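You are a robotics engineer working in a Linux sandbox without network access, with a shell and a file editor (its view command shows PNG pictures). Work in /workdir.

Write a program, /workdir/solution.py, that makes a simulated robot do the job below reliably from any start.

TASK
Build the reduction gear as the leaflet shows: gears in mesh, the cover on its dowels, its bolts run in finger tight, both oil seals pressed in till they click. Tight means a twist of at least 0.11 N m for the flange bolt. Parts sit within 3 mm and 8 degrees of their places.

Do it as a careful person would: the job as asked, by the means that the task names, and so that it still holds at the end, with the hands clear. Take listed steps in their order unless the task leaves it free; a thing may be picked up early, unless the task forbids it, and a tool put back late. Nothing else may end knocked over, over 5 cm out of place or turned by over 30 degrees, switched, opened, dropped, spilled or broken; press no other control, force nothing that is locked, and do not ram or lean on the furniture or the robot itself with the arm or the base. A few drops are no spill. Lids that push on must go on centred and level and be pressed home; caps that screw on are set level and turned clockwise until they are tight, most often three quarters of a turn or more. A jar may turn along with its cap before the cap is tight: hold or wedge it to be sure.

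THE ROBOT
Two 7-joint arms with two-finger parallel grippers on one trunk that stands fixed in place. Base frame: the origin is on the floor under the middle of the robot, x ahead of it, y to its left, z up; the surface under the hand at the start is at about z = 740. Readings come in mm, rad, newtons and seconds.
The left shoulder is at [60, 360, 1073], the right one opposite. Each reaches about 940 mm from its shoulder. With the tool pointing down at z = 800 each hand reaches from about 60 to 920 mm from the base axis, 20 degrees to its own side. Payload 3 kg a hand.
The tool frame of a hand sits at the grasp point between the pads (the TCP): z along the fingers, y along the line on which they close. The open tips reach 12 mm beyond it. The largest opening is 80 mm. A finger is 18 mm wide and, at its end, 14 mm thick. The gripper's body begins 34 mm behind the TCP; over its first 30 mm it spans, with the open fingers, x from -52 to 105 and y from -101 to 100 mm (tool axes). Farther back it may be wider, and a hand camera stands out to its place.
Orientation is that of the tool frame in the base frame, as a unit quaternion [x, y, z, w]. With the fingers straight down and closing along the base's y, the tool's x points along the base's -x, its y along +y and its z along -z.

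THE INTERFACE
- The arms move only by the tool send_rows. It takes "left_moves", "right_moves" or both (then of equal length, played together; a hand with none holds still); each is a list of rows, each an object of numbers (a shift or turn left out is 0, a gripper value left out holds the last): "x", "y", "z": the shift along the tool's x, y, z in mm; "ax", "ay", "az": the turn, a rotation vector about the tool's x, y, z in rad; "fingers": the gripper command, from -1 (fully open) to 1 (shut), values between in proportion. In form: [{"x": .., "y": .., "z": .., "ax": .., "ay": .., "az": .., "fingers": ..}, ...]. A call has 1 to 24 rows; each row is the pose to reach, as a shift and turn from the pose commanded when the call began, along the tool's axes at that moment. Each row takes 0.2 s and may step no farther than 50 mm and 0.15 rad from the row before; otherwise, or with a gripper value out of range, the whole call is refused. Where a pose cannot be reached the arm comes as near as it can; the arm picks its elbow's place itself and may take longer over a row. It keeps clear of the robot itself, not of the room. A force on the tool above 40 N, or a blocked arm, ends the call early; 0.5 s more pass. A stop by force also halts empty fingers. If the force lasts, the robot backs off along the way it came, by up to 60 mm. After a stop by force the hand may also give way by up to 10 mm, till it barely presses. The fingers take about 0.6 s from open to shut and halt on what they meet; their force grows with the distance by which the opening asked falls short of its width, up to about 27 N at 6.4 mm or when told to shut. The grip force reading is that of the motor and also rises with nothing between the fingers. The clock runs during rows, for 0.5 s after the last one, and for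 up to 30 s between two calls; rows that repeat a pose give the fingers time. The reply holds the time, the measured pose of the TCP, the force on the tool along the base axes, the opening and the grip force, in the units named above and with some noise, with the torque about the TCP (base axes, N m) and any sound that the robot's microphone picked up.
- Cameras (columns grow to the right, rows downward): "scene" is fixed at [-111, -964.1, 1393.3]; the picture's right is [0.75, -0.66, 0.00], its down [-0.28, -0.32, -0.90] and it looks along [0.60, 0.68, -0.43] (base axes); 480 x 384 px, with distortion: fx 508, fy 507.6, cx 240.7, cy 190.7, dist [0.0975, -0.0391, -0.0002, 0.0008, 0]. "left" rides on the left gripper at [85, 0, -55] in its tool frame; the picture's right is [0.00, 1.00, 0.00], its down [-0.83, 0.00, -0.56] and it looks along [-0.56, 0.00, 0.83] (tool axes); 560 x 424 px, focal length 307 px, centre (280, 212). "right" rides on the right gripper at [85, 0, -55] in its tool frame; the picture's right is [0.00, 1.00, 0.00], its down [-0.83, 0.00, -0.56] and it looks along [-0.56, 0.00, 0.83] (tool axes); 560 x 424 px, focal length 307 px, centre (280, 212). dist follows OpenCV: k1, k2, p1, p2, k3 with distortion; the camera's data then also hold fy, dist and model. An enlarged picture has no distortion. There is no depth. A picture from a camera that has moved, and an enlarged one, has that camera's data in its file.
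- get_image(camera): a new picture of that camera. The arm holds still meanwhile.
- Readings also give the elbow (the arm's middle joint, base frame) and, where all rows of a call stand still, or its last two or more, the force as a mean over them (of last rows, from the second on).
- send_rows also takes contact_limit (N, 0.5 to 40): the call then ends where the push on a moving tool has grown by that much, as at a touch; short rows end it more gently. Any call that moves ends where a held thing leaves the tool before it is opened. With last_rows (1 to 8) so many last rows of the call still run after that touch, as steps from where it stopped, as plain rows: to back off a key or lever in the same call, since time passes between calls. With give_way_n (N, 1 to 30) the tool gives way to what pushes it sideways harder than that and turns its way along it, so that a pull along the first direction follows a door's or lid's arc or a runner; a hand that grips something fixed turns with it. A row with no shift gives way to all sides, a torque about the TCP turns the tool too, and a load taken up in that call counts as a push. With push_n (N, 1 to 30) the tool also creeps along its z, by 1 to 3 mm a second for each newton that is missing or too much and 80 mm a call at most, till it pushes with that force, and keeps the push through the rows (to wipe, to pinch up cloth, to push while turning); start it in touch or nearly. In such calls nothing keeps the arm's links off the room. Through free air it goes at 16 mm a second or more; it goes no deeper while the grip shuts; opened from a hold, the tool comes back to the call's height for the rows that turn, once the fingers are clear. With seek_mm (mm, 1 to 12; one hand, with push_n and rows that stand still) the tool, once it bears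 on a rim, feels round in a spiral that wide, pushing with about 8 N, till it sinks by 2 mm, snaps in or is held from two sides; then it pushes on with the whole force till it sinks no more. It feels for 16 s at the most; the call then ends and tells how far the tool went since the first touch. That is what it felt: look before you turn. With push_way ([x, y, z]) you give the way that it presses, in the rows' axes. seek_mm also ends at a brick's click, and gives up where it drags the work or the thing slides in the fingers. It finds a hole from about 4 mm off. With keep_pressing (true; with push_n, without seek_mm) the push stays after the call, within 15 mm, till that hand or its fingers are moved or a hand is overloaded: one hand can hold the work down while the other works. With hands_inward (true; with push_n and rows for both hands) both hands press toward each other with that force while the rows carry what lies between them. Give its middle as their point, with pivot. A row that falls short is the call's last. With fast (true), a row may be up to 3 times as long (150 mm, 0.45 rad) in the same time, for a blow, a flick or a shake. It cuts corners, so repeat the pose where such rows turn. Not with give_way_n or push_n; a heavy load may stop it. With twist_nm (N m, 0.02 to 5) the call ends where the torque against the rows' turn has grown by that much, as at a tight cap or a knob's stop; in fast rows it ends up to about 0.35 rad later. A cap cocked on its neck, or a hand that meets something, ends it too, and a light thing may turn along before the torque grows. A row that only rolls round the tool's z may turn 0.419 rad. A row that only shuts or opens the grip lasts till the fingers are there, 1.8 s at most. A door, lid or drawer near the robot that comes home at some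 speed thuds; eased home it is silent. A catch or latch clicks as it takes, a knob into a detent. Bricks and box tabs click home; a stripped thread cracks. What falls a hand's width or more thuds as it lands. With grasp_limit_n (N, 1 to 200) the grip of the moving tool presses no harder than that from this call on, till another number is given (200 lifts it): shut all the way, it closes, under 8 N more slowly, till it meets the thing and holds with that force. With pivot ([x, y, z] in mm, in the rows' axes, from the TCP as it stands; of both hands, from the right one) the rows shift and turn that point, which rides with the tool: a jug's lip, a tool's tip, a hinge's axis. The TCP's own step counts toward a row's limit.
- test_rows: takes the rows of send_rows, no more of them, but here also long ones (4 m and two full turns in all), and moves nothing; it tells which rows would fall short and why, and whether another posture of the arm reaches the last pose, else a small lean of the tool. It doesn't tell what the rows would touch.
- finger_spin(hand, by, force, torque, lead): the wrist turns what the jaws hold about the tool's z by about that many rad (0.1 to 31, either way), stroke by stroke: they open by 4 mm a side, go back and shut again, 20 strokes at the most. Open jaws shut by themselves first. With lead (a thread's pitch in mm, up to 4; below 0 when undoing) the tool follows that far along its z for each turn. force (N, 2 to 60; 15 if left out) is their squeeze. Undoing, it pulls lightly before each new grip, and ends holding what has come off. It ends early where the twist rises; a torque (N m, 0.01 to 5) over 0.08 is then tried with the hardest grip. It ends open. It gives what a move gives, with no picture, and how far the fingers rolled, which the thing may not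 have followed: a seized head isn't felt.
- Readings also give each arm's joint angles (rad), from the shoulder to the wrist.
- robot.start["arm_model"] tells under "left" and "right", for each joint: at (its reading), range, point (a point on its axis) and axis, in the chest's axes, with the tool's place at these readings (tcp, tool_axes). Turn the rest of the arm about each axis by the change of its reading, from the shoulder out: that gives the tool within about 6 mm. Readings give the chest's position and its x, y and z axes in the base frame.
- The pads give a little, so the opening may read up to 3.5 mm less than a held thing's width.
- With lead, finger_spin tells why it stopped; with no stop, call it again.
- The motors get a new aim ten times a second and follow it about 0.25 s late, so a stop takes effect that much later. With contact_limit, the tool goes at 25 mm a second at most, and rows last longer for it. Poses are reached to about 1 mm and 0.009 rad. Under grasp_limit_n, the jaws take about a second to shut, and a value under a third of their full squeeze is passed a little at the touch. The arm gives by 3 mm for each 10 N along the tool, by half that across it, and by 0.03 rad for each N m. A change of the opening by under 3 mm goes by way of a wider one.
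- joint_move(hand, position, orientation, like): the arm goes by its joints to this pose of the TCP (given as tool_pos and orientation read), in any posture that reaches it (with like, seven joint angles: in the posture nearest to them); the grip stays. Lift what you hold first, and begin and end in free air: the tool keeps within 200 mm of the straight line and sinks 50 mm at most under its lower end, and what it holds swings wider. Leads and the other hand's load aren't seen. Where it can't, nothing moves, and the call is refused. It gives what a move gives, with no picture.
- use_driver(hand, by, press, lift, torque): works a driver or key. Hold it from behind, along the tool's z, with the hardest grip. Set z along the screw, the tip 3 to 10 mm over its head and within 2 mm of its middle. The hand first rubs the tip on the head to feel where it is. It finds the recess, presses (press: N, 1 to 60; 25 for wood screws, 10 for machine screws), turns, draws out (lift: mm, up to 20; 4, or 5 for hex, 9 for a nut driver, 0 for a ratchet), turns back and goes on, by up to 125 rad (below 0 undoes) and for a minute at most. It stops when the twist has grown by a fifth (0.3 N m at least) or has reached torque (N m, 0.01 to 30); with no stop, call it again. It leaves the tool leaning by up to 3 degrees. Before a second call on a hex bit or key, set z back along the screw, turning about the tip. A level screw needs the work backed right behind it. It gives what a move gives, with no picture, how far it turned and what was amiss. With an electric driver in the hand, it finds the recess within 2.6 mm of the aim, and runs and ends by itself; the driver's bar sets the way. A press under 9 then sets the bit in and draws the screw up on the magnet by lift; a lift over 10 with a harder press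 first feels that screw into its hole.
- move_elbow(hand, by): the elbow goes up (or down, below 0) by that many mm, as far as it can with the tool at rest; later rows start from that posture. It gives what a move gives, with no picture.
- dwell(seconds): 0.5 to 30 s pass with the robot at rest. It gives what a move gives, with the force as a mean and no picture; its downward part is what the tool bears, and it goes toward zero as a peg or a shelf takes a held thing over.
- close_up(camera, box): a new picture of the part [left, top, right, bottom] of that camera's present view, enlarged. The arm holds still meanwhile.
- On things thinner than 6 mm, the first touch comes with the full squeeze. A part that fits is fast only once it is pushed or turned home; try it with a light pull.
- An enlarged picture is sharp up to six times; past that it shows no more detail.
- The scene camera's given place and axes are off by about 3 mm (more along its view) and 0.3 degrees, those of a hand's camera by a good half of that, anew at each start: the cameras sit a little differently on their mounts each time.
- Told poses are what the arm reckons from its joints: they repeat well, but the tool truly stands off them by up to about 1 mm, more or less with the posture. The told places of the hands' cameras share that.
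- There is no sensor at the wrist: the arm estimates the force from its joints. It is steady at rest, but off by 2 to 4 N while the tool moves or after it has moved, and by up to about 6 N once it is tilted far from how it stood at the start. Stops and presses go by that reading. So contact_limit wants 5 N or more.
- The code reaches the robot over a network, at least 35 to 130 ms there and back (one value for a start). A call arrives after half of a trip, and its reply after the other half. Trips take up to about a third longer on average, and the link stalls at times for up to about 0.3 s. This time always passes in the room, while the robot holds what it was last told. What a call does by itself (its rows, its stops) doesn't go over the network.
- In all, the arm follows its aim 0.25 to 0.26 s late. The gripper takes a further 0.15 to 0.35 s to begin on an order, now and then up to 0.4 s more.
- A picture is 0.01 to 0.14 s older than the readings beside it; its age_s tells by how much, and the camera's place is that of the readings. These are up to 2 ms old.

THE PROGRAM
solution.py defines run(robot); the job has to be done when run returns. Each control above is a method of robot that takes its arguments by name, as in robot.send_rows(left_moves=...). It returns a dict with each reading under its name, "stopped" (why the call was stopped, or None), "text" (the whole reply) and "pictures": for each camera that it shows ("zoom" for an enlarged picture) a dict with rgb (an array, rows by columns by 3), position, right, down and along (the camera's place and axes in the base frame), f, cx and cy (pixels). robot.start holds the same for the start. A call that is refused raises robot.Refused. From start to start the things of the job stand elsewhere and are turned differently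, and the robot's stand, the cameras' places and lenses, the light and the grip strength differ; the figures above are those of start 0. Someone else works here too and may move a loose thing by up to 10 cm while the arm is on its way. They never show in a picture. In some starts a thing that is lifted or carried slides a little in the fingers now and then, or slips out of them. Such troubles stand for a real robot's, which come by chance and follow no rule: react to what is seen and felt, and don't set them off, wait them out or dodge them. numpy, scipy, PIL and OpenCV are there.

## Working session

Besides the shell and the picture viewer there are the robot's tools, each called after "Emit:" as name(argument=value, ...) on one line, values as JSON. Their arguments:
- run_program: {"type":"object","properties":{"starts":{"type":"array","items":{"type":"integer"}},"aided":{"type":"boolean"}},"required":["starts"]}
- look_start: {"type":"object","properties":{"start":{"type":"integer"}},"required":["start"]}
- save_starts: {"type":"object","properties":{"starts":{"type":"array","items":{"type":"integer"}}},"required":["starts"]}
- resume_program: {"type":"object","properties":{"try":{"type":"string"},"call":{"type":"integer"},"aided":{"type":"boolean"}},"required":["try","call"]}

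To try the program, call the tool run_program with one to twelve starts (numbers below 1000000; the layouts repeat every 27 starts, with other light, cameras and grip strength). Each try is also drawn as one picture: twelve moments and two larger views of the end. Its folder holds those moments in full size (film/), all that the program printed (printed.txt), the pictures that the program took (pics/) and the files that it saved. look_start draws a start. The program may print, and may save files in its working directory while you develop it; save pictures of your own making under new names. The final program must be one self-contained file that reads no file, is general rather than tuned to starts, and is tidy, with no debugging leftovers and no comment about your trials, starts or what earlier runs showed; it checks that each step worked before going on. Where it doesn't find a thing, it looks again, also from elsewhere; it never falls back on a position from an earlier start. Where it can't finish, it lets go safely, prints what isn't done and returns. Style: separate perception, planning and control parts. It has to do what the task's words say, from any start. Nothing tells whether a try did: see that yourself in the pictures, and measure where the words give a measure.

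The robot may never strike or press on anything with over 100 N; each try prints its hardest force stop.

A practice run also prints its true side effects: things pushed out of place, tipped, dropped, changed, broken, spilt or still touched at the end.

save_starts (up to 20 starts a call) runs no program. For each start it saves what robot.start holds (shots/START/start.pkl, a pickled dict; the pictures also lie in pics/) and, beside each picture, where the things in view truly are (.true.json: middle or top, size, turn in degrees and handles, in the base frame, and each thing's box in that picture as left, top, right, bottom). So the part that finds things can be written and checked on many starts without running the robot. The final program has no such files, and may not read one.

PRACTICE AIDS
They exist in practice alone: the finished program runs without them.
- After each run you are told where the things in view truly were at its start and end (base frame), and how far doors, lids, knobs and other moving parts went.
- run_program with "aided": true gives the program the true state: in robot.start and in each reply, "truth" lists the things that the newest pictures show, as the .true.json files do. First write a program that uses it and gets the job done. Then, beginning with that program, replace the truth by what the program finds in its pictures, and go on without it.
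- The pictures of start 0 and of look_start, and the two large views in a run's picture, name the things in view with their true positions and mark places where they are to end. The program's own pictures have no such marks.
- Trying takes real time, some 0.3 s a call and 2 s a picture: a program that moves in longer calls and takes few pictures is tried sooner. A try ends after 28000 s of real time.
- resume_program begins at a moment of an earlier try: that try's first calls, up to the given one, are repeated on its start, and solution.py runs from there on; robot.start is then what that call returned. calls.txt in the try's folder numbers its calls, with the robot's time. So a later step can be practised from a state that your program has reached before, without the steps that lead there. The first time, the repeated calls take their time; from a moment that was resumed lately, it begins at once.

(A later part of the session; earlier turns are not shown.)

Emit:
run_program(starts=[47,48,49,50,51,52,53,74,75,76,77,78])

```text
start 47: the program ran to its end; ended at 1564 s after 914 calls; force stops 0; side effects: none; picture: runs/048_start47/film.png
truly, at the start (base frame, mm): shaft bearing middle [654.0, 57.0, 745.0], turned -89.0 degrees; shaft bearing middle [621.0, 125.0, 745.0], turned -57.0 degrees; shaft bearing middle [606.0, 194.0, 745.0], turned -98.0 degrees; shaft bearing middle [718.0, 247.0, 745.0], turned -82.0 degrees; shaft bearing middle [661.0, 284.0, 745.0], turned -105.0 degrees; shaft bearing middle [603.0, 256.0, 745.0], turned -121.0 degrees; long pinion shaft middle [806.0, 321.0, 788.0], turned -88.0 degrees; short pinion shaft middle [810.0, 197.0, 771.0], turned -88.0 degrees; output shaft middle [808.0, 259.0, 788.0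], turned -88.0 degrees; large gear middle [663.0, 376.0, 747.0], turned -73.0 degrees; large gear middle [908.0, 401.0, 747.0], turned -74.0 degrees; spacer sleeve middle [819.0, -373.0, 747.0], turned -112.0 degrees; gear cover middle [889.0, -243.0, 776.0], turned -72.0 degrees; dowel pin middle [757.0, -189.0, 758.0], turned -124.0 degrees; dowel pin middle [733.0, -225.0, 758.0], turned -124.0 degrees; flange bolt middle [712.0, -309.0, 779.0], turned -94.0 degrees
truly, at the end (base frame, mm): shaft bearing middle [790.0, 38.0, 807.0], turned -134.0 degrees; long pinion shaft middle [790.0, 38.0, 803.0], turned -122.0 degrees; output shaft middle [790.0, -38.0, 803.0], turned -105.0 degrees; gear cover middle [786.0, -5.0, 800.0], turned -90.0 degrees; dowel pin middle [790.0, 72.0, 764.0], turned -81.0 degrees; dowel pin middle [746.0, -20.0, 764.0], turned -147.0 degrees; flange bolt middle [827.0, 30.0, 792.0], turned 8.0 degrees; flange bolt middle [753.0, 30.0, 792.0], turned 14.0 degrees; flange bolt middle [790.0, -82.0, 792.0], turned -4.0 degrees; oil seal middle [790.0, 38.0, 826.0], turned -20.0 degrees; oil seal middle [790.0, -38.0, 826.0], turned -8.0 degrees; bolt holder middle [708.0, -357.0, 757.0], turned -94.0 degrees; dowel holder middle [745.0, -207.0, 746.0], turned -124.0 degrees; shaft holder middle [808.0, 259.0, 747.0], turned -88.0 degrees
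upper output bearing: the bearing slipped out of the fingers
cover: the cover slipped out of the fingers
The gear is built.

start 48: the program ran to its end; ended at 1509 s after 853 calls; force stops 0; side effects: none; picture: runs/048_start48/film.png
truly, at the start (base frame, mm): shaft bearing middle [630.0, 116.0, 745.0], turned -85.0 degrees; shaft bearing middle [656.0, 63.0, 745.0], turned -104.0 degrees; shaft bearing middle [577.0, 204.0, 745.0], turned -79.0 degrees; shaft bearing middle [735.0, 226.0, 745.0], turned -126.0 degrees; shaft bearing middle [658.0, 217.0, 745.0], turned -122.0 degrees; shaft bearing middle [774.0, 317.0, 745.0], turned -78.0 degrees; long pinion shaft middle [857.0, 293.0, 788.0], turned -69.0 degrees; short pinion shaft middle [902.0, 177.0, 771.0], turned -69.0 degrees; output shaft middle [880.0, 235.0, 788.0], turned -69.0 degrees; large gear middle [632.0, 378.0, 747.0], turned -54.0 degrees; large gear middle [853.0, 393.0, 747.0], turned -86.0 degrees; spacer sleeve middle [766.0, -439.0, 747.0], turned -81.0 degrees; gear cover middle [839.0, -251.0, 776.0], turned -86.0 degrees; dowel pin middle [648.0, -182.0, 758.0], turned -85.0 degrees; dowel pin middle [653.0, -226.0, 758.0], turned -85.0 degrees; flange bolt middle [704.0, -305.0, 779.0], turned -100.0 degrees
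truly, at the end (base frame, mm): shaft bearing middle [790.0, 38.0, 807.0], turned -139.0 degrees; long pinion shaft middle [790.0, 38.0, 803.0], turned -75.0 degrees; output shaft middle [790.0, -39.0, 803.0], turned -86.0 degrees; gear cover middle [787.0, -5.0, 800.0], turned -90.0 degrees; dowel pin middle [790.0, 71.0, 764.0], turned -34.0 degrees; dowel pin middle [746.0, -20.0, 764.0], turned -87.0 degrees; flange bolt middle [828.0, 30.0, 792.0], turned 7.0 degrees; flange bolt middle [753.0, 30.0, 792.0], turned 12.0 degrees; flange bolt middle [790.0, -82.0, 792.0], turned -3.0 degrees; oil seal middle [790.0, -38.0, 826.0], turned -15.0 degrees; oil seal middle [790.0, 39.0, 826.0], turned -15.0 degrees; bolt holder middle [696.0, -352.0, 757.0], turned -100.0 degrees; dowel holder middle [651.0, -204.0, 746.0], turned -85.0 degrees; shaft holder middle [879.0, 235.0, 747.0], turned -69.0 degrees
The gear is built.

start 49: the program ran to its end; ended at 1512 s after 857 calls; force stops 0; side effects: none; picture: runs/048_start49/film.png
truly, at the start (base frame, mm): shaft bearing middle [580.0, 155.0, 745.0], turned -58.0 degrees; shaft bearing middle [616.0, 63.0, 745.0], turned -82.0 degrees; shaft bearing middle [622.0, 237.0, 745.0], turned -92.0 degrees; shaft bearing middle [706.0, 243.0, 745.0], turned -78.0 degrees; shaft bearing middle [617.0, 289.0, 745.0], turned -106.0 degrees; shaft bearing middle [704.0, 304.0, 745.0], turned -63.0 degrees; long pinion shaft middle [836.0, 303.0, 788.0], turned -90.0 degrees; short pinion shaft middle [835.0, 179.0, 771.0], turned -90.0 degrees; output shaft middle [835.0, 241.0, 788.0], turned -90.0 degrees; large gear middle [658.0, 446.0, 747.0], turned -69.0 degrees; large gear middle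 [748.0, 391.0, 747.0], turned -62.0 degrees; spacer sleeve middle [898.0, -401.0, 747.0], turned -59.0 degrees; gear cover middle [831.0, -249.0, 776.0], turned -77.0 degrees; dowel pin middle [628.0, -180.0, 758.0], turned -77.0 degrees; dowel pin middle [638.0, -223.0, 758.0], turned -77.0 degrees; flange bolt middle [704.0, -312.0, 779.0], turned -94.0 degrees
truly, at the end (base frame, mm): shaft bearing middle [790.0, 39.0, 807.0], turned -126.0 degrees; long pinion shaft middle [790.0, 39.0, 803.0], turned -95.0 degrees; output shaft middle [790.0, -39.0, 803.0], turned -111.0 degrees; gear cover middle [786.0, -5.0, 800.0], turned -90.0 degrees; dowel pin middle [790.0, 72.0, 764.0], turned -24.0 degrees; dowel pin middle [746.0, -20.0, 764.0], turned -76.0 degrees; flange bolt middle [827.0, 30.0, 792.0], turned 8.0 degrees; flange bolt middle [753.0, 30.0, 792.0], turned 14.0 degrees; flange bolt middle [790.0, -82.0, 792.0], turned -3.0 degrees; oil seal middle [789.0, -38.0, 826.0], turned -29.0 degrees; oil seal middle [789.0, 39.0, 826.0], turned -30.0 degrees; bolt holder middle [700.0, -360.0, 757.0], turned -94.0 degrees; dowel holder middle [633.0, -202.0, 746.0], turned -77.0 degrees; shaft holder middle [835.0, 241.0, 747.0], turned -90.0 degrees
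The gear is built.

start 50: the program ran to its end; ended at 1422 s after 847 calls; force stops 0; side effects: none; picture: runs/048_start50/film.png
truly, at the start (base frame, mm): shaft bearing middle [623.0, 56.0, 745.0], turned -84.0 degrees; shaft bearing middle [684.0, 151.0, 745.0], turned -65.0 degrees; shaft bearing middle [598.0, 197.0, 745.0], turned -109.0 degrees; shaft bearing middle [673.0, 227.0, 745.0], turned -65.0 degrees; shaft bearing middle [616.0, 323.0, 745.0], turned -60.0 degrees; shaft bearing middle [610.0, 262.0, 745.0], turned -86.0 degrees; long pinion shaft middle [861.0, 282.0, 788.0], turned -119.0 degrees; short pinion shaft middle [801.0, 173.0, 771.0], turned -119.0 degrees; output shaft middle [831.0, 228.0, 788.0], turned -119.0 degrees; large gear middle [649.0, 406.0, 747.0], turned -111.0 degrees; large gear middle [897.0, 403.0, 747.0], turned -100.0 degrees; spacer sleeve middle [675.0, -401.0, 747.0], turned -93.0 degrees; gear cover middle [905.0, -243.0, 776.0], turned -85.0 degrees; dowel pin middle [603.0, -40.0, 758.0], turned -60.0 degrees; dowel pin middle [625.0, -78.0, 758.0], turned -60.0 degrees; flange bolt middle [768.0, -221.0, 779.0], turned -72.0 degrees
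truly, at the end (base frame, mm): shaft bearing middle [790.0, 38.0, 807.0], turned -101.0 degrees; long pinion shaft middle [790.0, 38.0, 803.0], turned -143.0 degrees; output shaft middle [790.0, -38.0, 803.0], turned -136.0 degrees; gear cover middle [787.0, -6.0, 800.0], turned -90.0 degrees; dowel pin middle [790.0, 72.0, 764.0], turned -94.0 degrees; dowel pin middle [746.0, -20.0, 764.0], turned -79.0 degrees; flange bolt middle [828.0, 30.0, 792.0], turned 5.0 degrees; flange bolt middle [753.0, 30.0, 792.0], turned 12.0 degrees; flange bolt middle [790.0, -82.0, 792.0], turned -6.0 degrees; oil seal middle [790.0, -38.0, 826.0], turned -44.0 degrees; oil seal middle [790.0, 38.0, 826.0], turned -69.0 degrees; bolt holder middle [783.0, -267.0, 757.0], turned -72.0 degrees; shaft holder middle [831.0, 228.0, 747.0], turned -119.0 degrees; dowel holder middle [614.0, -59.0, 746.0], turned -60.0 degrees
The gear is built.

start 51: the program ran to its end; ended at 1516 s after 871 calls; force stops 0; side effects: none; picture: runs/048_start51/film.png
truly, at the start (base frame, mm): shaft bearing middle [620.0, 131.0, 745.0], turned -62.0 degrees; shaft bearing middle [624.0, 69.0, 745.0], turned -119.0 degrees; shaft bearing middle [683.0, 148.0, 745.0], turned -66.0 degrees; shaft bearing middle [679.0, 226.0, 745.0], turned -97.0 degrees; shaft bearing middle [575.0, 256.0, 745.0], turned -98.0 degrees; shaft bearing middle [673.0, 301.0, 745.0], turned -74.0 degrees; long pinion shaft middle [786.0, 323.0, 788.0], turned -83.0 degrees; short pinion shaft middle [800.0, 200.0, 771.0], turned -83.0 degrees; output shaft middle [793.0, 261.0, 788.0], turned -83.0 degrees; large gear middle [680.0, 430.0, 747.0], turned -117.0 degrees; large gear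 middle [837.0, 440.0, 747.0], turned -70.0 degrees; spacer sleeve middle [800.0, -408.0, 747.0], turned -63.0 degrees; gear cover middle [831.0, -263.0, 776.0], turned -58.0 degrees; dowel pin middle [604.0, -155.0, 758.0], turned -83.0 degrees; dowel pin middle [610.0, -199.0, 758.0], turned -83.0 degrees; flange bolt middle [684.0, -270.0, 779.0], turned -90.0 degrees
truly, at the end (base frame, mm): shaft bearing middle [790.0, 38.0, 807.0], turned -118.0 degrees; long pinion shaft middle [790.0, 38.0, 803.0], turned -91.0 degrees; output shaft middle [790.0, -38.0, 803.0], turned -101.0 degrees; gear cover middle [787.0, -5.0, 800.0], turned -90.0 degrees; dowel pin middle [790.0, 72.0, 764.0], turned -33.0 degrees; dowel pin middle [746.0, -20.0, 764.0], turned -86.0 degrees; flange bolt middle [828.0, 30.0, 792.0], turned 7.0 degrees; flange bolt middle [753.0, 30.0, 792.0], turned 13.0 degrees; flange bolt middle [790.0, -82.0, 792.0], turned -4.0 degrees; oil seal middle [790.0, 39.0, 826.0], turned -23.0 degrees; oil seal middle [790.0, -38.0, 826.0], turned 16.0 degrees; bolt holder middle [684.0, -318.0, 757.0], turned -90.0 degrees; shaft holder middle [793.0, 261.0, 747.0], turned -83.0 degrees; dowel holder middle [607.0, -177.0, 746.0], turned -83.0 degrees
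lower input bearing: the bearing is not where it was
The gear is built.

start 52: the program ran to its end; ended at 792 s after 329 calls; force stops 0; side effects: gb output on the floor; picture: runs/048_start52/film.png
truly, at the start (base frame, mm): shaft bearing middle [637.0, 56.0, 745.0], turned -114.0 degrees; shaft bearing middle [736.0, 178.0, 745.0], turned -63.0 degrees; shaft bearing middle [634.0, 212.0, 745.0], turned -120.0 degrees; shaft bearing middle [703.0, 242.0, 745.0], turned -124.0 degrees; shaft bearing middle [578.0, 292.0, 745.0], turned -115.0 degrees; shaft bearing middle [715.0, 315.0, 745.0], turned -88.0 degrees; long pinion shaft middle [840.0, 311.0, 788.0], turned -69.0 degrees; short pinion shaft middle [885.0, 195.0, 771.0], turned -69.0 degrees; output shaft middle [862.0, 253.0, 788.0], turned -69.0 degrees; large gear middle [653.0, 424.0, 747.0], turned -55.0 degrees; large gear middle [823.0, 407.0, 747.0], turned -63.0 degrees; spacer sleeve middle [833.0, -421.0, 747.0], turned -79.0 degrees; gear cover middle [810.0, -260.0, 776.0], turned -90.0 degrees; dowel pin middle [602.0, -81.0, 758.0], turned -89.0 degrees; dowel pin middle [603.0, -125.0, 758.0], turned -89.0 degrees; flange bolt middle [677.0, -269.0, 779.0], turned -85.0 degrees
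truly, at the end (base frame, mm): shaft bearing middle [790.0, -38.0, 764.0], turned -176.0 degrees; shaft bearing middle [790.0, 0.0, 764.0], turned -75.0 degrees; shaft bearing middle [790.0, 38.0, 764.0], turned -78.0 degrees; shaft bearing middle [703.0, 242.0, 745.0], turned -124.0 degrees; long pinion shaft middle [839.0, 310.0, 788.0], turned -69.0 degrees; short pinion shaft middle [790.0, 0.0, 786.0], turned -84.0 degrees; large gear middle [653.0, 424.0, 747.0], turned -55.0 degrees; large gear middle [823.0, 407.0, 747.0], turned -63.0 degrees; spacer sleeve middle [833.0, -421.0, 747.0], turned -79.0 degrees; gear cover middle [810.0, -260.0, 776.0], turned -90.0 degrees; dowel pin middle [790.0, 72.0, 764.0], turned -121.0 degrees; dowel pin middle [746.0, -20.0, 764.0], turned -102.0 degrees; flange bolt middle [677.0, -269.0, 779.0], turned -85.0 degrees; flange bolt middle [681.0, -317.0, 779.0], turned -85.0 degrees; flange bolt middle [685.0, -365.0, 779.0], turned -85.0 degrees; oil seal middle [603.0, -174.0, 745.0], turned -98.0 degrees
lower input bearing: the bearing is not where it was
middle shaft: the short pinion shaft slipped out of the fingers
output shaft: the output shaft slipped out of the fingers
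Stopped: no arm can bring the output shaft to its place.
Not done: output shaft, lower gear, upper gear, sleeve, input shaft, upper middle bearing, upper output bearing, upper input bearing, cover, right bolt, near bolt, far bolt, output seal, input seal.

start 53: the program ran to its end; ended at 2120 s after 1119 calls; force stops 0; side effects: none; picture: runs/048_start53/film.png
truly, at the start (base frame, mm): shaft bearing middle [598.0, 117.0, 745.0], turned -59.0 degrees; shaft bearing middle [650.0, 37.0, 745.0], turned -123.0 degrees; shaft bearing middle [592.0, 175.0, 745.0], turned -112.0 degrees; shaft bearing middle [680.0, 155.0, 745.0], turned -69.0 degrees; shaft bearing middle [605.0, 248.0, 745.0], turned -55.0 degrees; shaft bearing middle [679.0, 286.0, 745.0], turned -104.0 degrees; long pinion shaft middle [801.0, 287.0, 788.0], turned -58.0 degrees; short pinion shaft middle [867.0, 182.0, 771.0], turned -58.0 degrees; output shaft middle [834.0, 234.0, 788.0], turned -58.0 degrees; large gear middle [653.0, 369.0, 747.0], turned -111.0 degrees; large gear middle [818.0, 406.0, 747.0], turned -98.0 degrees; spacer sleeve middle [701.0, -382.0, 747.0], turned -74.0 degrees; gear cover middle [870.0, -239.0, 776.0], turned -90.0 degrees; dowel pin middle [661.0, -152.0, 758.0], turned -106.0 degrees; dowel pin middle [649.0, -194.0, 758.0], turned -106.0 degrees; flange bolt middle [771.0, -211.0, 779.0], turned -91.0 degrees
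truly, at the end (base frame, mm): shaft bearing middle [790.0, 39.0, 807.0], turned -68.0 degrees; long pinion shaft middle [790.0, 39.0, 803.0], turned -86.0 degrees; output shaft middle [790.0, -38.0, 803.0], turned -75.0 degrees; gear cover middle [787.0, -5.0, 800.0], turned -90.0 degrees; dowel pin middle [746.0, -20.0, 764.0], turned -102.0 degrees; flange bolt middle [828.0, 30.0, 797.0], turned -8.0 degrees; flange bolt middle [753.0, 30.0, 792.0], turned 10.0 degrees; flange bolt middle [790.0, -82.0, 792.0], turned -5.0 degrees; oil seal middle [646.0, -285.0, 745.0], turned -105.0 degrees; oil seal middle [572.0, -376.0, 745.0], turned -102.0 degrees; bolt holder middle [771.0, -259.0, 757.0], turned -91.0 degrees; dowel holder middle [655.0, -173.0, 746.0], turned -106.0 degrees; shaft holder middle [833.0, 233.0, 747.0], turned -59.0 degrees
lower output bearing: the bearing does not go in
lower output bearing: the fingers did not close on the bearing
near dowel: the dowel slipped out of the fingers
lower gear: the gear is not where it was
lower gear: the fingers did not close on the gear
upper gear: the gear slipped out of the fingers
upper gear: the gear slipped out of the fingers
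Stopped: the bolt does not get tight.
Not done: far bolt, output seal, input seal.

start 74: the program ran to its end; ended at 1557 s after 876 calls; force stops 0; side effects: none; picture: runs/048_start74/film.png
truly, at the start (base frame, mm): shaft bearing middle [654.0, 57.0, 745.0], turned -89.0 degrees; shaft bearing middle [621.0, 125.0, 745.0], turned -57.0 degrees; shaft bearing middle [606.0, 194.0, 745.0], turned -98.0 degrees; shaft bearing middle [718.0, 247.0, 745.0], turned -82.0 degrees; shaft bearing middle [661.0, 284.0, 745.0], turned -105.0 degrees; shaft bearing middle [603.0, 256.0, 745.0], turned -121.0 degrees; long pinion shaft middle [806.0, 321.0, 788.0], turned -88.0 degrees; short pinion shaft middle [810.0, 197.0, 771.0], turned -88.0 degrees; output shaft middle [808.0, 259.0, 788.0], turned -88.0 degrees; large gear middle [663.0, 376.0, 747.0], turned -73.0 degrees; large gear middle [908.0, 401.0, 747.0], turned -74.0 degrees; spacer sleeve middle [819.0, -373.0, 747.0], turned -112.0 degrees; gear cover middle [889.0, -243.0, 776.0], turned -72.0 degrees; dowel pin middle [757.0, -189.0, 758.0], turned -124.0 degrees; dowel pin middle [733.0, -225.0, 758.0], turned -124.0 degrees; flange bolt middle [712.0, -309.0, 779.0], turned -94.0 degrees
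truly, at the end (base frame, mm): shaft bearing middle [790.0, 38.0, 807.0], turned -135.0 degrees; long pinion shaft middle [790.0, 38.0, 803.0], turned -111.0 degrees; output shaft middle [790.0, -38.0, 803.0], turned -109.0 degrees; gear cover middle [787.0, -5.0, 800.0], turned -90.0 degrees; dowel pin middle [790.0, 72.0, 764.0], turned -80.0 degrees; dowel pin middle [746.0, -20.0, 764.0], turned -146.0 degrees; flange bolt middle [828.0, 30.0, 792.0], turned 11.0 degrees; flange bolt middle [753.0, 30.0, 792.0], turned 17.0 degrees; flange bolt middle [790.0, -82.0, 792.0], turned 1.0 degrees; oil seal middle [790.0, 39.0, 826.0], turned -21.0 degrees; oil seal middle [790.0, -38.0, 826.0], turned -6.0 degrees; bolt holder middle [708.0, -357.0, 757.0], turned -94.0 degrees; dowel holder middle [745.0, -207.0, 746.0], turned -124.0 degrees; shaft holder middle [808.0, 259.0, 747.0], turned -88.0 degrees
output shaft: the output shaft is not where it was
The gear is built.

start 75: the program ran to its end; ended at 2475 s after 1109 calls; force stops 0; side effects: none; picture: runs/048_start75/film.png
truly, at the start (base frame, mm): shaft bearing middle [630.0, 116.0, 745.0], turned -85.0 degrees; shaft bearing middle [656.0, 63.0, 745.0], turned -104.0 degrees; shaft bearing middle [577.0, 204.0, 745.0], turned -79.0 degrees; shaft bearing middle [735.0, 226.0, 745.0], turned -126.0 degrees; shaft bearing middle [658.0, 217.0, 745.0], turned -122.0 degrees; shaft bearing middle [774.0, 317.0, 745.0], turned -78.0 degrees; long pinion shaft middle [857.0, 293.0, 788.0], turned -69.0 degrees; short pinion shaft middle [902.0, 177.0, 771.0], turned -69.0 degrees; output shaft middle [880.0, 235.0, 788.0], turned -69.0 degrees; large gear middle [632.0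, 378.0, 747.0], turned -54.0 degrees; large gear middle [853.0, 393.0, 747.0], turned -86.0 degrees; spacer sleeve middle [766.0, -439.0, 747.0], turned -81.0 degrees; gear cover middle [839.0, -251.0, 776.0], turned -86.0 degrees; dowel pin middle [648.0, -182.0, 758.0], turned -85.0 degrees; dowel pin middle [653.0, -226.0, 758.0], turned -85.0 degrees; flange bolt middle [704.0, -305.0, 779.0], turned -100.0 degrees
truly, at the end (base frame, mm): shaft bearing middle [790.0, 38.0, 807.0], turned -138.0 degrees; long pinion shaft middle [790.0, 38.0, 803.0], turned -89.0 degrees; output shaft middle [790.0, -38.0, 803.0], turned -87.0 degrees; gear cover middle [787.0, -5.0, 800.0], turned -90.0 degrees; dowel pin middle [790.0, 72.0, 764.0], turned -34.0 degrees; dowel pin middle [746.0, -20.0, 764.0], turned -83.0 degrees; flange bolt middle [828.0, 30.0, 792.0], turned 3.0 degrees; flange bolt middle [753.0, 30.0, 792.0], turned 10.0 degrees; flange bolt middle [790.0, -82.0, 792.0], turned -68.0 degrees; oil seal middle [790.0, -38.0, 826.0], turned -18.0 degrees; oil seal middle [790.0, 39.0, 826.0], turned -13.0 degrees; bolt holder middle [696.0, -352.0, 757.0], turned -100.0 degrees; dowel holder middle [651.0, -204.0, 746.0], turned -85.0 degrees; shaft holder middle [880.0, 235.0, 747.0], turned -68.0 degrees
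middle shaft: the short pinion shaft slipped out of the fingers
middle shaft: the short pinion shaft is gone
upper output bearing: the bearing slipped out of the fingers
cover: the cover slipped out of the fingers
right bolt: the bolt slipped out of the fingers
The gear is built.

start 76: the program ran to its end; ended at 1994 s after 1026 calls; force stops 0; side effects: none; picture: runs/048_start76/film.png
truly, at the start (base frame, mm): shaft bearing middle [580.0, 155.0, 745.0], turned -58.0 degrees; shaft bearing middle [616.0, 63.0, 745.0], turned -82.0 degrees; shaft bearing middle [622.0, 237.0, 745.0], turned -92.0 degrees; shaft bearing middle [706.0, 243.0, 745.0], turned -78.0 degrees; shaft bearing middle [617.0, 289.0, 745.0], turned -106.0 degrees; shaft bearing middle [704.0, 304.0, 745.0], turned -63.0 degrees; long pinion shaft middle [836.0, 303.0, 788.0], turned -90.0 degrees; short pinion shaft middle [835.0, 179.0, 771.0], turned -90.0 degrees; output shaft middle [835.0, 241.0, 788.0], turned -90.0 degrees; large gear middle [658.0, 446.0, 747.0], turned -69.0 degrees; large gear middle [748.0, 391.0, 747.0], turned -62.0 degrees; spacer sleeve middle [898.0, -401.0, 747.0], turned -59.0 degrees; gear cover middle [831.0, -249.0, 776.0], turned -77.0 degrees; dowel pin middle [628.0, -180.0, 758.0], turned -77.0 degrees; dowel pin middle [638.0, -223.0, 758.0], turned -77.0 degrees; flange bolt middle [704.0, -312.0, 779.0], turned -94.0 degrees
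truly, at the end (base frame, mm): shaft bearing middle [790.0, 38.0, 807.0], turned -105.0 degrees; long pinion shaft middle [790.0, 38.0, 803.0], turned -123.0 degrees; output shaft middle [790.0, -38.0, 803.0], turned -111.0 degrees; gear cover middle [786.0, -5.0, 800.0], turned -90.0 degrees; dowel pin middle [790.0, 72.0, 764.0], turned -26.0 degrees; dowel pin middle [746.0, -20.0, 764.0], turned -77.0 degrees; flange bolt middle [827.0, 30.0, 792.0], turned 10.0 degrees; flange bolt middle [753.0, 30.0, 792.0], turned 13.0 degrees; flange bolt middle [790.0, -82.0, 792.0], turned -3.0 degrees; oil seal middle [790.0, -38.0, 826.0], turned -22.0 degrees; oil seal middle [789.0, 38.0, 826.0], turned -26.0 degrees; bolt holder middle [701.0, -359.0, 757.0], turned -94.0 degrees; dowel holder middle [633.0, -202.0, 746.0], turned -77.0 degrees; shaft holder middle [835.0, 241.0, 747.0], turned -91.0 degrees
lower output bearing: the bearing slipped out of the fingers
lower gear: the gear slipped out of the fingers
far bolt: the bolt slipped out of the fingers
far bolt: the fingers met something beside the bolt
output seal: the seal is gone
output seal: the seal slipped out of the fingers
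The gear is built.

start 77: the program ran to its end; ended at 1781 s after 980 calls; force stops 0; side effects: none; picture: runs/048_start77/film.png
truly, at the start (base frame, mm): shaft bearing middle [623.0, 56.0, 745.0], turned -84.0 degrees; shaft bearing middle [684.0, 151.0, 745.0], turned -65.0 degrees; shaft bearing middle [598.0, 197.0, 745.0], turned -109.0 degrees; shaft bearing middle [673.0, 227.0, 745.0], turned -65.0 degrees; shaft bearing middle [616.0, 323.0, 745.0], turned -60.0 degrees; shaft bearing middle [610.0, 262.0, 745.0], turned -86.0 degrees; long pinion shaft middle [861.0, 282.0, 788.0], turned -119.0 degrees; short pinion shaft middle [801.0, 173.0, 771.0], turned -119.0 degrees; output shaft middle [831.0, 228.0, 788.0], turned -119.0 degrees; large gear middle [649.0, 406.0, 747.0], turned -111.0 degrees; large gear middle [897.0, 403.0, 747.0], turned -100.0 degrees; spacer sleeve middle [675.0, -401.0, 747.0], turned -93.0 degrees; gear cover middle [905.0, -243.0, 776.0], turned -85.0 degrees; dowel pin middle [603.0, -40.0, 758.0], turned -60.0 degrees; dowel pin middle [625.0, -78.0, 758.0], turned -60.0 degrees; flange bolt middle [768.0, -221.0, 779.0], turned -72.0 degrees
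truly, at the end (base frame, mm): shaft bearing middle [790.0, 38.0, 807.0], turned -86.0 degrees; long pinion shaft middle [790.0, 38.0, 803.0], turned -84.0 degrees; output shaft middle [790.0, -38.0, 803.0], turned -137.0 degrees; gear cover middle [787.0, -6.0, 800.0], turned -90.0 degrees; dowel pin middle [790.0, 71.0, 764.0], turned -96.0 degrees; dowel pin middle [746.0, -20.0, 764.0], turned -79.0 degrees; flange bolt middle [828.0, 30.0, 792.0], turned 6.0 degrees; flange bolt middle [753.0, 30.0, 792.0], turned 14.0 degrees; flange bolt middle [790.0, -82.0, 792.0], turned -1.0 degrees; oil seal middle [790.0, -38.0, 826.0], turned -45.0 degrees; oil seal middle [790.0, 38.0, 826.0], turned -72.0 degrees; bolt holder middle [783.0, -267.0, 757.0], turned -72.0 degrees; shaft holder middle [831.0, 228.0, 747.0], turned -119.0 degrees; dowel holder middle [614.0, -59.0, 746.0], turned -60.0 degrees
upper gear: the gear slipped out of the fingers
sleeve: the sleeve slipped out of the fingers
input shaft: the long pinion shaft slipped out of the fingers
upper output bearing: the bearing slipped out of the fingers
The gear is built.

start 78: the program ran to its end; ended at 1532 s after 874 calls; force stops 0; side effects: none; picture: runs/048_start78/film.png
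truly, at the start (base frame, mm): shaft bearing middle [620.0, 131.0, 745.0], turned -62.0 degrees; shaft bearing middle [624.0, 69.0, 745.0], turned -119.0 degrees; shaft bearing middle [683.0, 148.0, 745.0], turned -66.0 degrees; shaft bearing middle [679.0, 226.0, 745.0], turned -97.0 degrees; shaft bearing middle [575.0, 256.0, 745.0], turned -98.0 degrees; shaft bearing middle [673.0, 301.0, 745.0], turned -74.0 degrees; long pinion shaft middle [786.0, 323.0, 788.0], turned -83.0 degrees; short pinion shaft middle [800.0, 200.0, 771.0], turned -83.0 degrees; output shaft middle [793.0, 261.0, 788.0], turned -83.0 degrees; large gear middle [680.0, 430.0, 747.0], turned -117.0 degrees; large gear middle [837.0, 440.0, 747.0], turned -70.0 degrees; spacer sleeve middle [800.0, -408.0, 747.0], turned -63.0 degrees; gear cover middle [831.0, -263.0, 776.0], turned -58.0 degrees; dowel pin middle [604.0, -155.0, 758.0], turned -83.0 degrees; dowel pin middle [610.0, -199.0, 758.0], turned -83.0 degrees; flange bolt middle [684.0, -270.0, 779.0], turned -90.0 degrees
truly, at the end (base frame, mm): shaft bearing middle [790.0, 38.0, 807.0], turned -118.0 degrees; long pinion shaft middle [790.0, 38.0, 803.0], turned -92.0 degrees; output shaft middle [790.0, -38.0, 803.0], turned -106.0 degrees; gear cover middle [786.0, -5.0, 800.0], turned -90.0 degrees; dowel pin middle [790.0, 72.0, 764.0], turned -31.0 degrees; dowel pin middle [746.0, -20.0, 764.0], turned -87.0 degrees; flange bolt middle [828.0, 30.0, 792.0], turned 8.0 degrees; flange bolt middle [753.0, 30.0, 792.0], turned 13.0 degrees; flange bolt middle [790.0, -82.0, 792.0], turned -1.0 degrees; oil seal middle [790.0, 39.0, 826.0], turned -22.0 degrees; oil seal middle [790.0, -38.0, 826.0], turned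 16.0 degrees; bolt holder middle [684.0, -318.0, 757.0], turned -90.0 degrees; shaft holder middle [793.0, 261.0, 747.0], turned -83.0 degrees; dowel holder middle [607.0, -176.0, 746.0], turned -83.0 degrees
output shaft: the output shaft is not where it was
The gear is built.
```

```bash
cd /workdir; ls runs/048_start53 runs/048_start53/pics | head -30; ls runs/048_start53/pics | wc -l; head -5 runs/048_start53/calls.txt | cut -c1-300; tail -150 runs/048_start53/calls.txt | cut -c1-160 | head -70
```

```text
runs/048_start53:
calls.txt
film
film.png
pics
printed.txt
solution.py

runs/048_start53/pics:
000_left.json
000_left.png
000_right.json
000_right.png
000_scene.json
000_scene.png
007_left.json
007_left.png
009_left.json
009_left.png
011_left.json
011_left.png
014_left.json
014_left.png
016_zoom.json
016_zoom.png
019_zoom.json
019_zoom.png
021_zoom.json
021_zoom.png
024_zoom.json
400
1 3.4 s send_rows
2 6.8 s send_rows
3 10.4 s send_rows
4 14.4 s send_rows
5 14.6 s get_image
970 1802.6 s close_up
971 1804.1 s send_rows
972 1805.4 s send_rows
973 1806.4 s send_rows
974 1809.5 s send_rows
975 1810.8 s send_rows
976 1812.5 s send_rows
977 1812.6 s close_up
978 1816.9 s send_rows
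979 1820.3 s send_rows
980 1820.4 s close_up
981 1822.4 s send_rows
982 1823.6 s send_rows
983 1824.7 s send_rows
984 1826.0 s send_rows
985 1827.7 s send_rows
986 1829.3 s send_rows
987 1833.2 s send_rows
988 1834.9 s send_rows
989 1836.5 s send_rows
990 1838.2 s send_rows
991 1841.9 s send_rows
992 1843.6 s send_rows
993 1845.2 s send_rows
994 1846.9 s send_rows
995 1850.5 s send_rows
996 1852.1 s send_rows
997 1853.8 s send_rows
998 1855.5 s send_rows
999 1858.9 s send_rows
1000 1860.2 s send_rows
1001 1861.8 s send_rows
1002 1863.5 s send_rows
1003 1867.3 s send_rows
1004 1868.9 s send_rows
1005 1870.6 s send_rows
1006 1872.2 s send_rows
1007 1876.2 s send_rows
1008 1878.4 s send_rows
1009 1880.0 s send_rows
1010 1881.7 s send_rows
1011 1885.1 s send_rows
1012 1886.7 s send_rows
1013 1888.3 s send_rows
1014 1890.0 s send_rows
1015 1893.6 s send_rows
1016 1895.5 s send_rows
1017 1897.2 s send_rows
1018 1898.8 s send_rows
1019 1902.8 s send_rows
1020 1905.2 s send_rows
1021 1906.8 s send_rows
1022 1908.5 s send_rows
1023 1912.2 s send_rows
1024 1913.8 s send_rows
1025 1915.4 s send_rows
1026 1917.0 s send_rows
1027 1920.7 s send_rows
1028 1922.3 s send_rows
1029 1924.0 s send_rows
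1030 1925.6 s send_rows
1031 1929.7 s send_rows
1032 1931.5 s send_rows
1033 1933.2 s send_rows
1034 1934.8 s send_rows
1035 1938.9 s send_rows
1036 1940.7 s send_rows
1037 1942.3 s send_rows
1038 1943.9 s send_rows
1039 1948.0 s send_rows
```

View /workdir/runs/048_start53/film.png

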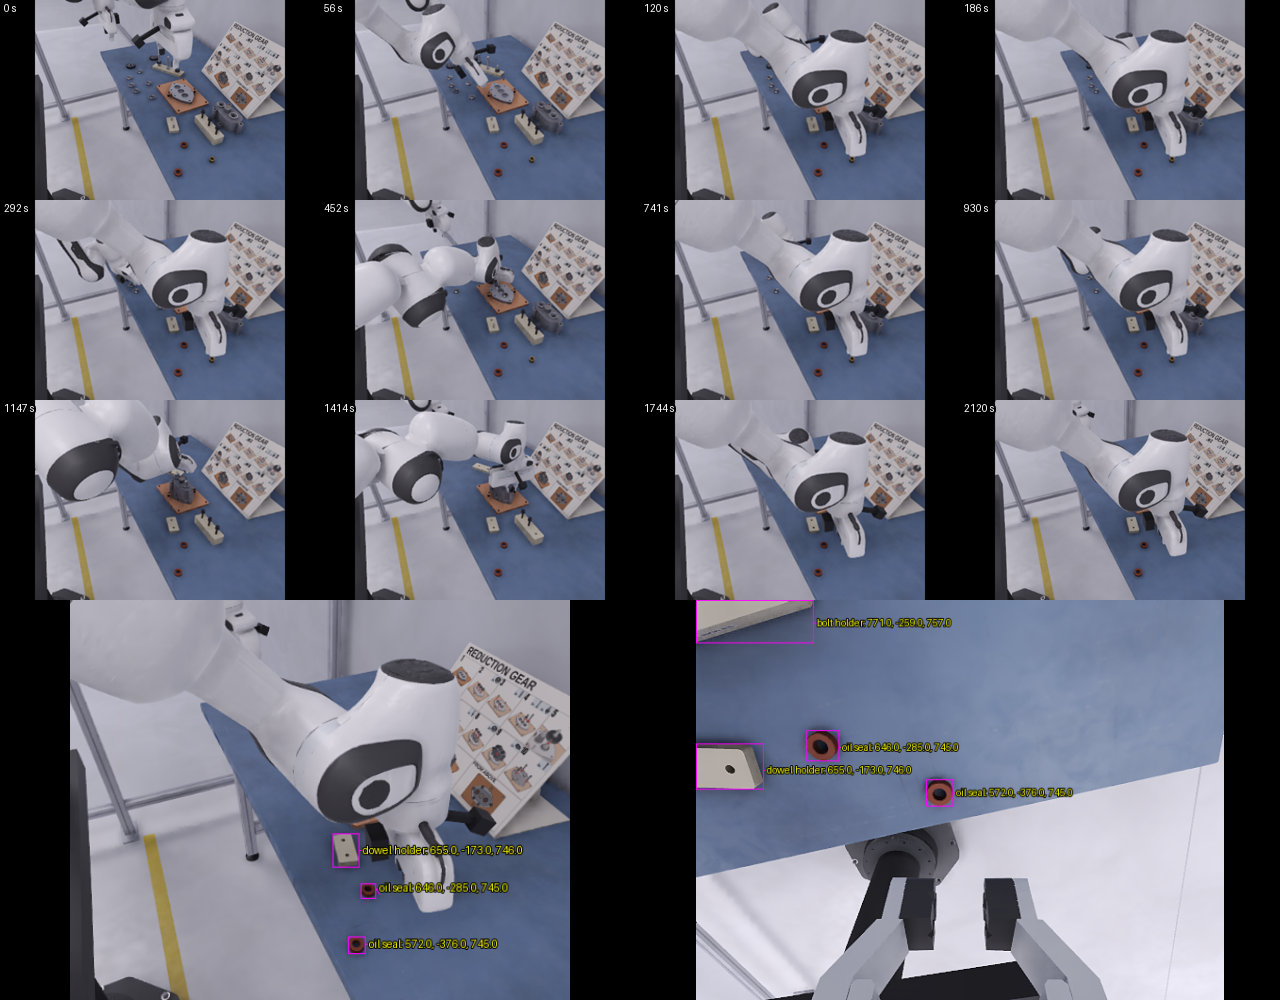

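View /workdir/runs/048_start52/film.png

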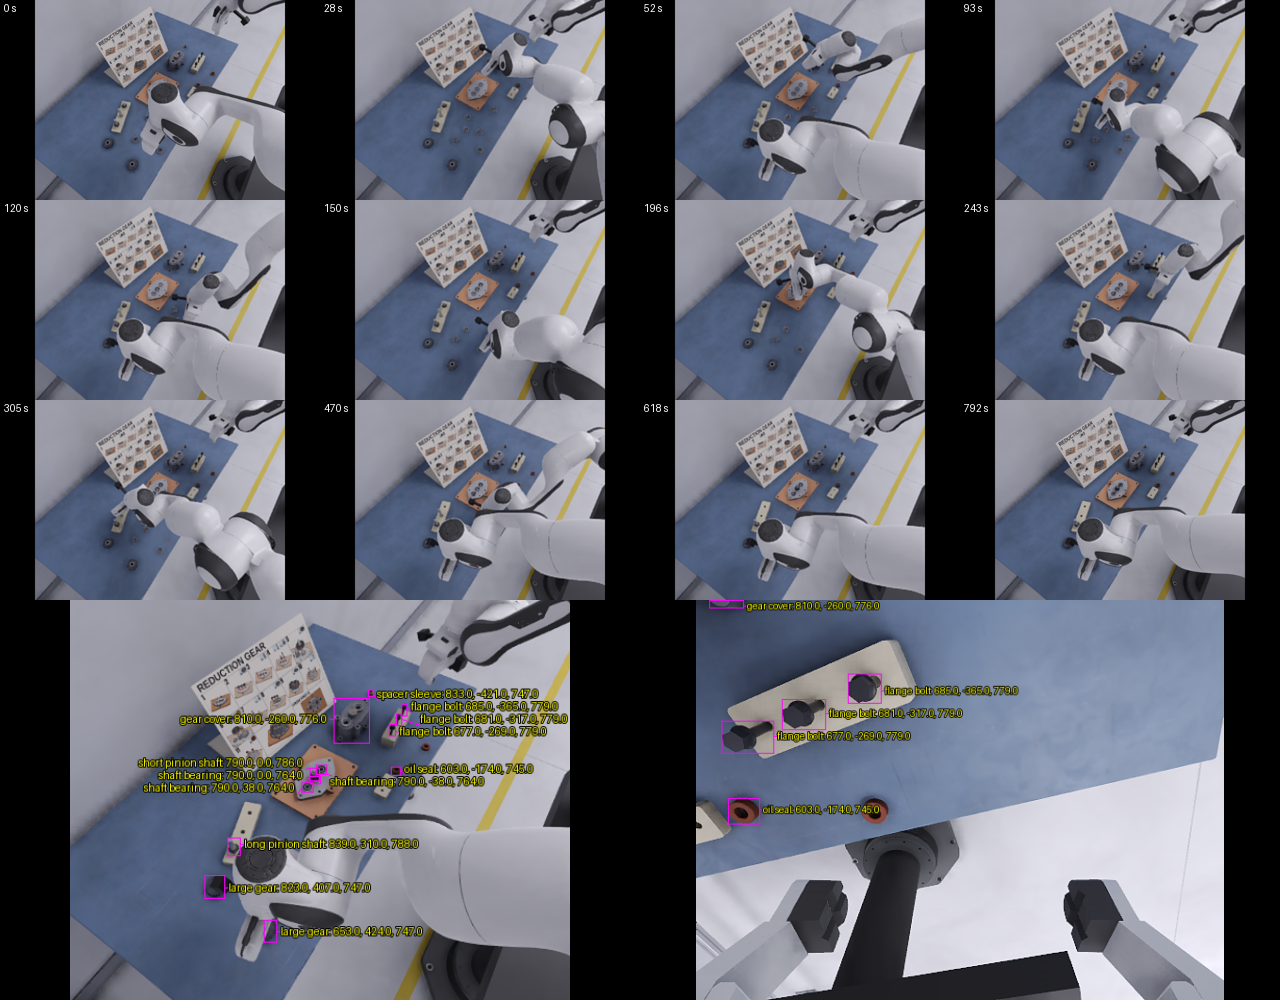

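```bash
cd /workdir; ls runs/048_start53/pics | grep png | sort -n | tail -16 | tr '\n' ' '; echo; awk '$1>=975' runs/048_start53/calls.txt | awk '{printf "%s:%s:%s ", $1,$2,substr($4,1,5)}'; echo; ls runs/048_start52/pics | grep png | sort -n | tail -45 | tr '\n' ' '; echo; awk '$1>=245' runs/048_start52/calls.txt | awk '{printf "%s:%s:%s ", $1,$2,substr($4,1,5)}'; cat runs/048_start53/pics/$(ls runs/048_start53/pics | grep json | sort -n | tail -1)
```

```text
872_zoom.png 1000_zoom.png 1008_zoom.png 1016_zoom.png 1024_left.png 1027_zoom.png 1034_zoom.png 1035_zoom.png 1042_zoom.png 1045_zoom.png 1176_zoom.png 1178_zoom.png 1180_zoom.png 1182_zoom.png 1184_zoom.png 1186_zoom.png 
975:1810.8:send_ 976:1812.5:send_ 977:1812.6:close 978:1816.9:send_ 979:1820.3:send_ 980:1820.4:close 981:1822.4:send_ 982:1823.6:send_ 983:1824.7:send_ 984:1826.0:send_ 985:1827.7:send_ 986:1829.3:send_ 987:1833.2:send_ 988:1834.9:send_ 989:1836.5:send_ 990:1838.2:send_ 991:1841.9:send_ 992:1843.6:send_ 993:1845.2:send_ 994:1846.9:send_ 995:1850.5:send_ 996:1852.1:send_ 997:1853.8:send_ 998:1855.5:send_ 999:1858.9:send_ 1000:1860.2:send_ 1001:1861.8:send_ 1002:1863.5:send_ 1003:1867.3:send_ 1004:1868.9:send_ 1005:1870.6:send_ 1006:1872.2:send_ 1007:1876.2:send_ 1008:1878.4:send_ 1009:1880.0:send_ 1010:1881.7:send_ 1011:1885.1:send_ 1012:1886.7:send_ 1013:1888.3:send_ 1014:1890.0:send_ 1015:1893.6:send_ 1016:1895.5:send_ 1017:1897.2:send_ 1018:1898.8:send_ 1019:1902.8:send_ 1020:1905.2:send_ 1021:1906.8:send_ 1022:1908.5:send_ 1023:1912.2:send_ 1024:1913.8:send_ 1025:1915.4:send_ 1026:1917.0:send_ 1027:1920.7:send_ 1028:1922.3:send_ 1029:1924.0:send_ 1030:1925.6:send_ 1031:1929.7:send_ 1032:1931.5:send_ 1033:1933.2:send_ 1034:1934.8:send_ 1035:1938.9:send_ 1036:1940.7:send_ 1037:1942.3:send_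 1038:1943.9:send_ 1039:1948.0:send_ 1040:1949.8:send_ 1041:1951.5:send_ 1042:1953.1:send_ 1043:1957.1:send_ 1044:1958.5:send_ 1045:1960.2:send_ 1046:1961.8:send_ 1047:1965.8:send_ 1048:1967.8:send_ 1049:1969.6:send_ 1050:1971.2:send_ 1051:1975.3:send_ 1052:1978.0:send_ 1053:1979.6:send_ 1054:1981.3:send_ 1055:1985.1:send_ 1056:1987.6:send_ 1057:1989.2:send_ 1058:1991.0:send_ 1059:1995.3:send_ 1060:1997.7:send_ 1061:1999.3:send_ 1062:2001.1:send_ 1063:2005.2:send_ 1064:2007.0:send_ 1065:2008.6:send_ 1066:2010.3:send_ 1067:2013.9:send_ 1068:2016.4:send_ 1069:2018.0:send_ 1070:2019.7:send_ 1071:2023.3:send_ 1072:2025.8:send_ 1073:2027.6:send_ 1074:2029.2:send_ 1075:2033.2:send_ 1076:2035.1:send_ 1077:2036.7:send_ 1078:2038.3:send_ 1079:2042.2:send_ 1080:2044.0:send_ 1081:2045.6:send_ 1082:2047.2:send_ 1083:2051.1:send_ 1084:2053.3:send_ 1085:2054.9:send_ 1086:2056.5:send_ 1087:2061.0:send_ 1088:2063.1:send_ 1089:2064.7:send_ 1090:2066.3:send_ 1091:2070.4:send_ 1092:2072.4:send_ 1093:2074.0:send_ 1094:2075.8:send_ 1095:2079.9:send_ 1096:2081.5:send_ 1097:2083.1:send_ 1098:2084.8:send_ 1099:2088.8:send_ 1100:2090.8:send_ 1101:2092.4:send_ 1102:2094.0:send_ 1103:2098.1:send_ 1104:2099.7:send_ 1105:2101.3:send_ 1106:2104.7:send_ 1107:2106.3:send_ 1108:2106.5:close 1109:2108.2:send_ 1110:2108.4:close 1111:2110.2:send_ 1112:2110.3:close 1113:2112.1:send_ 1114:2112.2:close 1115:2114.0:send_ 1116:2114.1:close 1117:2115.9:send_ 1118:2116.0:close 1119:2119.6:send_ 
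227_zoom.png 230_zoom.png 232_zoom.png 235_zoom.png 237_zoom.png 254_zoom.png 256_zoom.png 269_zoom.png 271_zoom.png 279_zoom.png 280_zoom.png 288_zoom.png 290_right.png 294_zoom.png 303_zoom.png 305_zoom.png 307_zoom.png 309_left.png 311_left.png 314_left.png 316_left.png 318_left.png 320_zoom.png 322_zoom.png 326_right.png 328_right.png 330_right.png 332_right.png 334_right.png 336_zoom.png 338_zoom.png 342_left.png 344_left.png 346_left.png 348_left.png 350_left.png 353_right.png 355_right.png 357_right.png 359_right.png 361_right.png 364_zoom.png 366_zoom.png 368_zoom.png 371_zoom.png 
245:526.5:send_ 246:527.7:send_ 247:528.8:send_ 248:534.0:send_ 249:534.0:close 250:535.9:send_ 251:536.0:get_i 252:539.3:send_ 253:541.8:send_ 254:541.9:close 255:543.8:send_ 256:545.8:send_ 257:546.7:send_ 258:547.9:send_ 259:549.2:send_ 260:552.2:send_ 261:553.4:send_ 262:554.7:send_ 263:554.8:close 264:556.9:send_ 265:556.9:close 266:560.2:send_ 267:560.2:close 268:563.8:send_ 269:563.9:get_i 270:565.8:send_ 271:565.9:get_i 272:568.2:send_ 273:568.3:get_i 274:570.3:send_ 275:570.3:get_i 276:572.3:send_ 277:572.3:get_i 278:581.7:send_ 279:581.8:close 280:585.1:send_ 281:585.2:close 282:618.2:send_ 283:620.2:send_ 284:620.2:get_i 285:622.2:send_ 286:622.2:get_i 287:624.6:send_ 288:624.6:get_i 289:626.6:send_ 290:626.6:get_i 291:628.6:send_ 292:628.6:get_i 293:638.6:send_ 294:638.7:close 295:642.0:send_ 296:642.1:close 297:675.0:send_ 298:677.0:send_ 299:677.0:get_i 300:679.0:send_ 301:679.0:get_i 302:681.4:send_ 303:681.4:get_i 304:683.4:send_ 305:683.4:get_i 306:685.4:send_ 307:685.5:get_i 308:695.8:send_ 309:697.7:send_ 310:697.8:get_i 311:699.7:send_ 312:699.8:get_i 313:702.1:send_ 314:702.2:get_i 315:704.1:send_ 316:704.2:get_i 317:706.1:send_ 318:706.2:get_i 319:716.5:send_ 320:716.6:close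 321:720.0:send_ 322:720.0:close 323:753.5:send_ 324:753.6:close 325:757.0:send_ 326:757.0:close 327:787.8:send_ 328:789.1:send_ 329:792.4:send_ {"position": [883.4, 10.6, 943.8], "right": [-0.3463, -0.9382, -0.0011], "down": [-0.909, 0.3352, 0.2476], "along": [-0.2318, 0.0868, -0.9688], "f": 1399.4, "cx": 296.8, "cy": -118.8, "age_s": 0.049}
```

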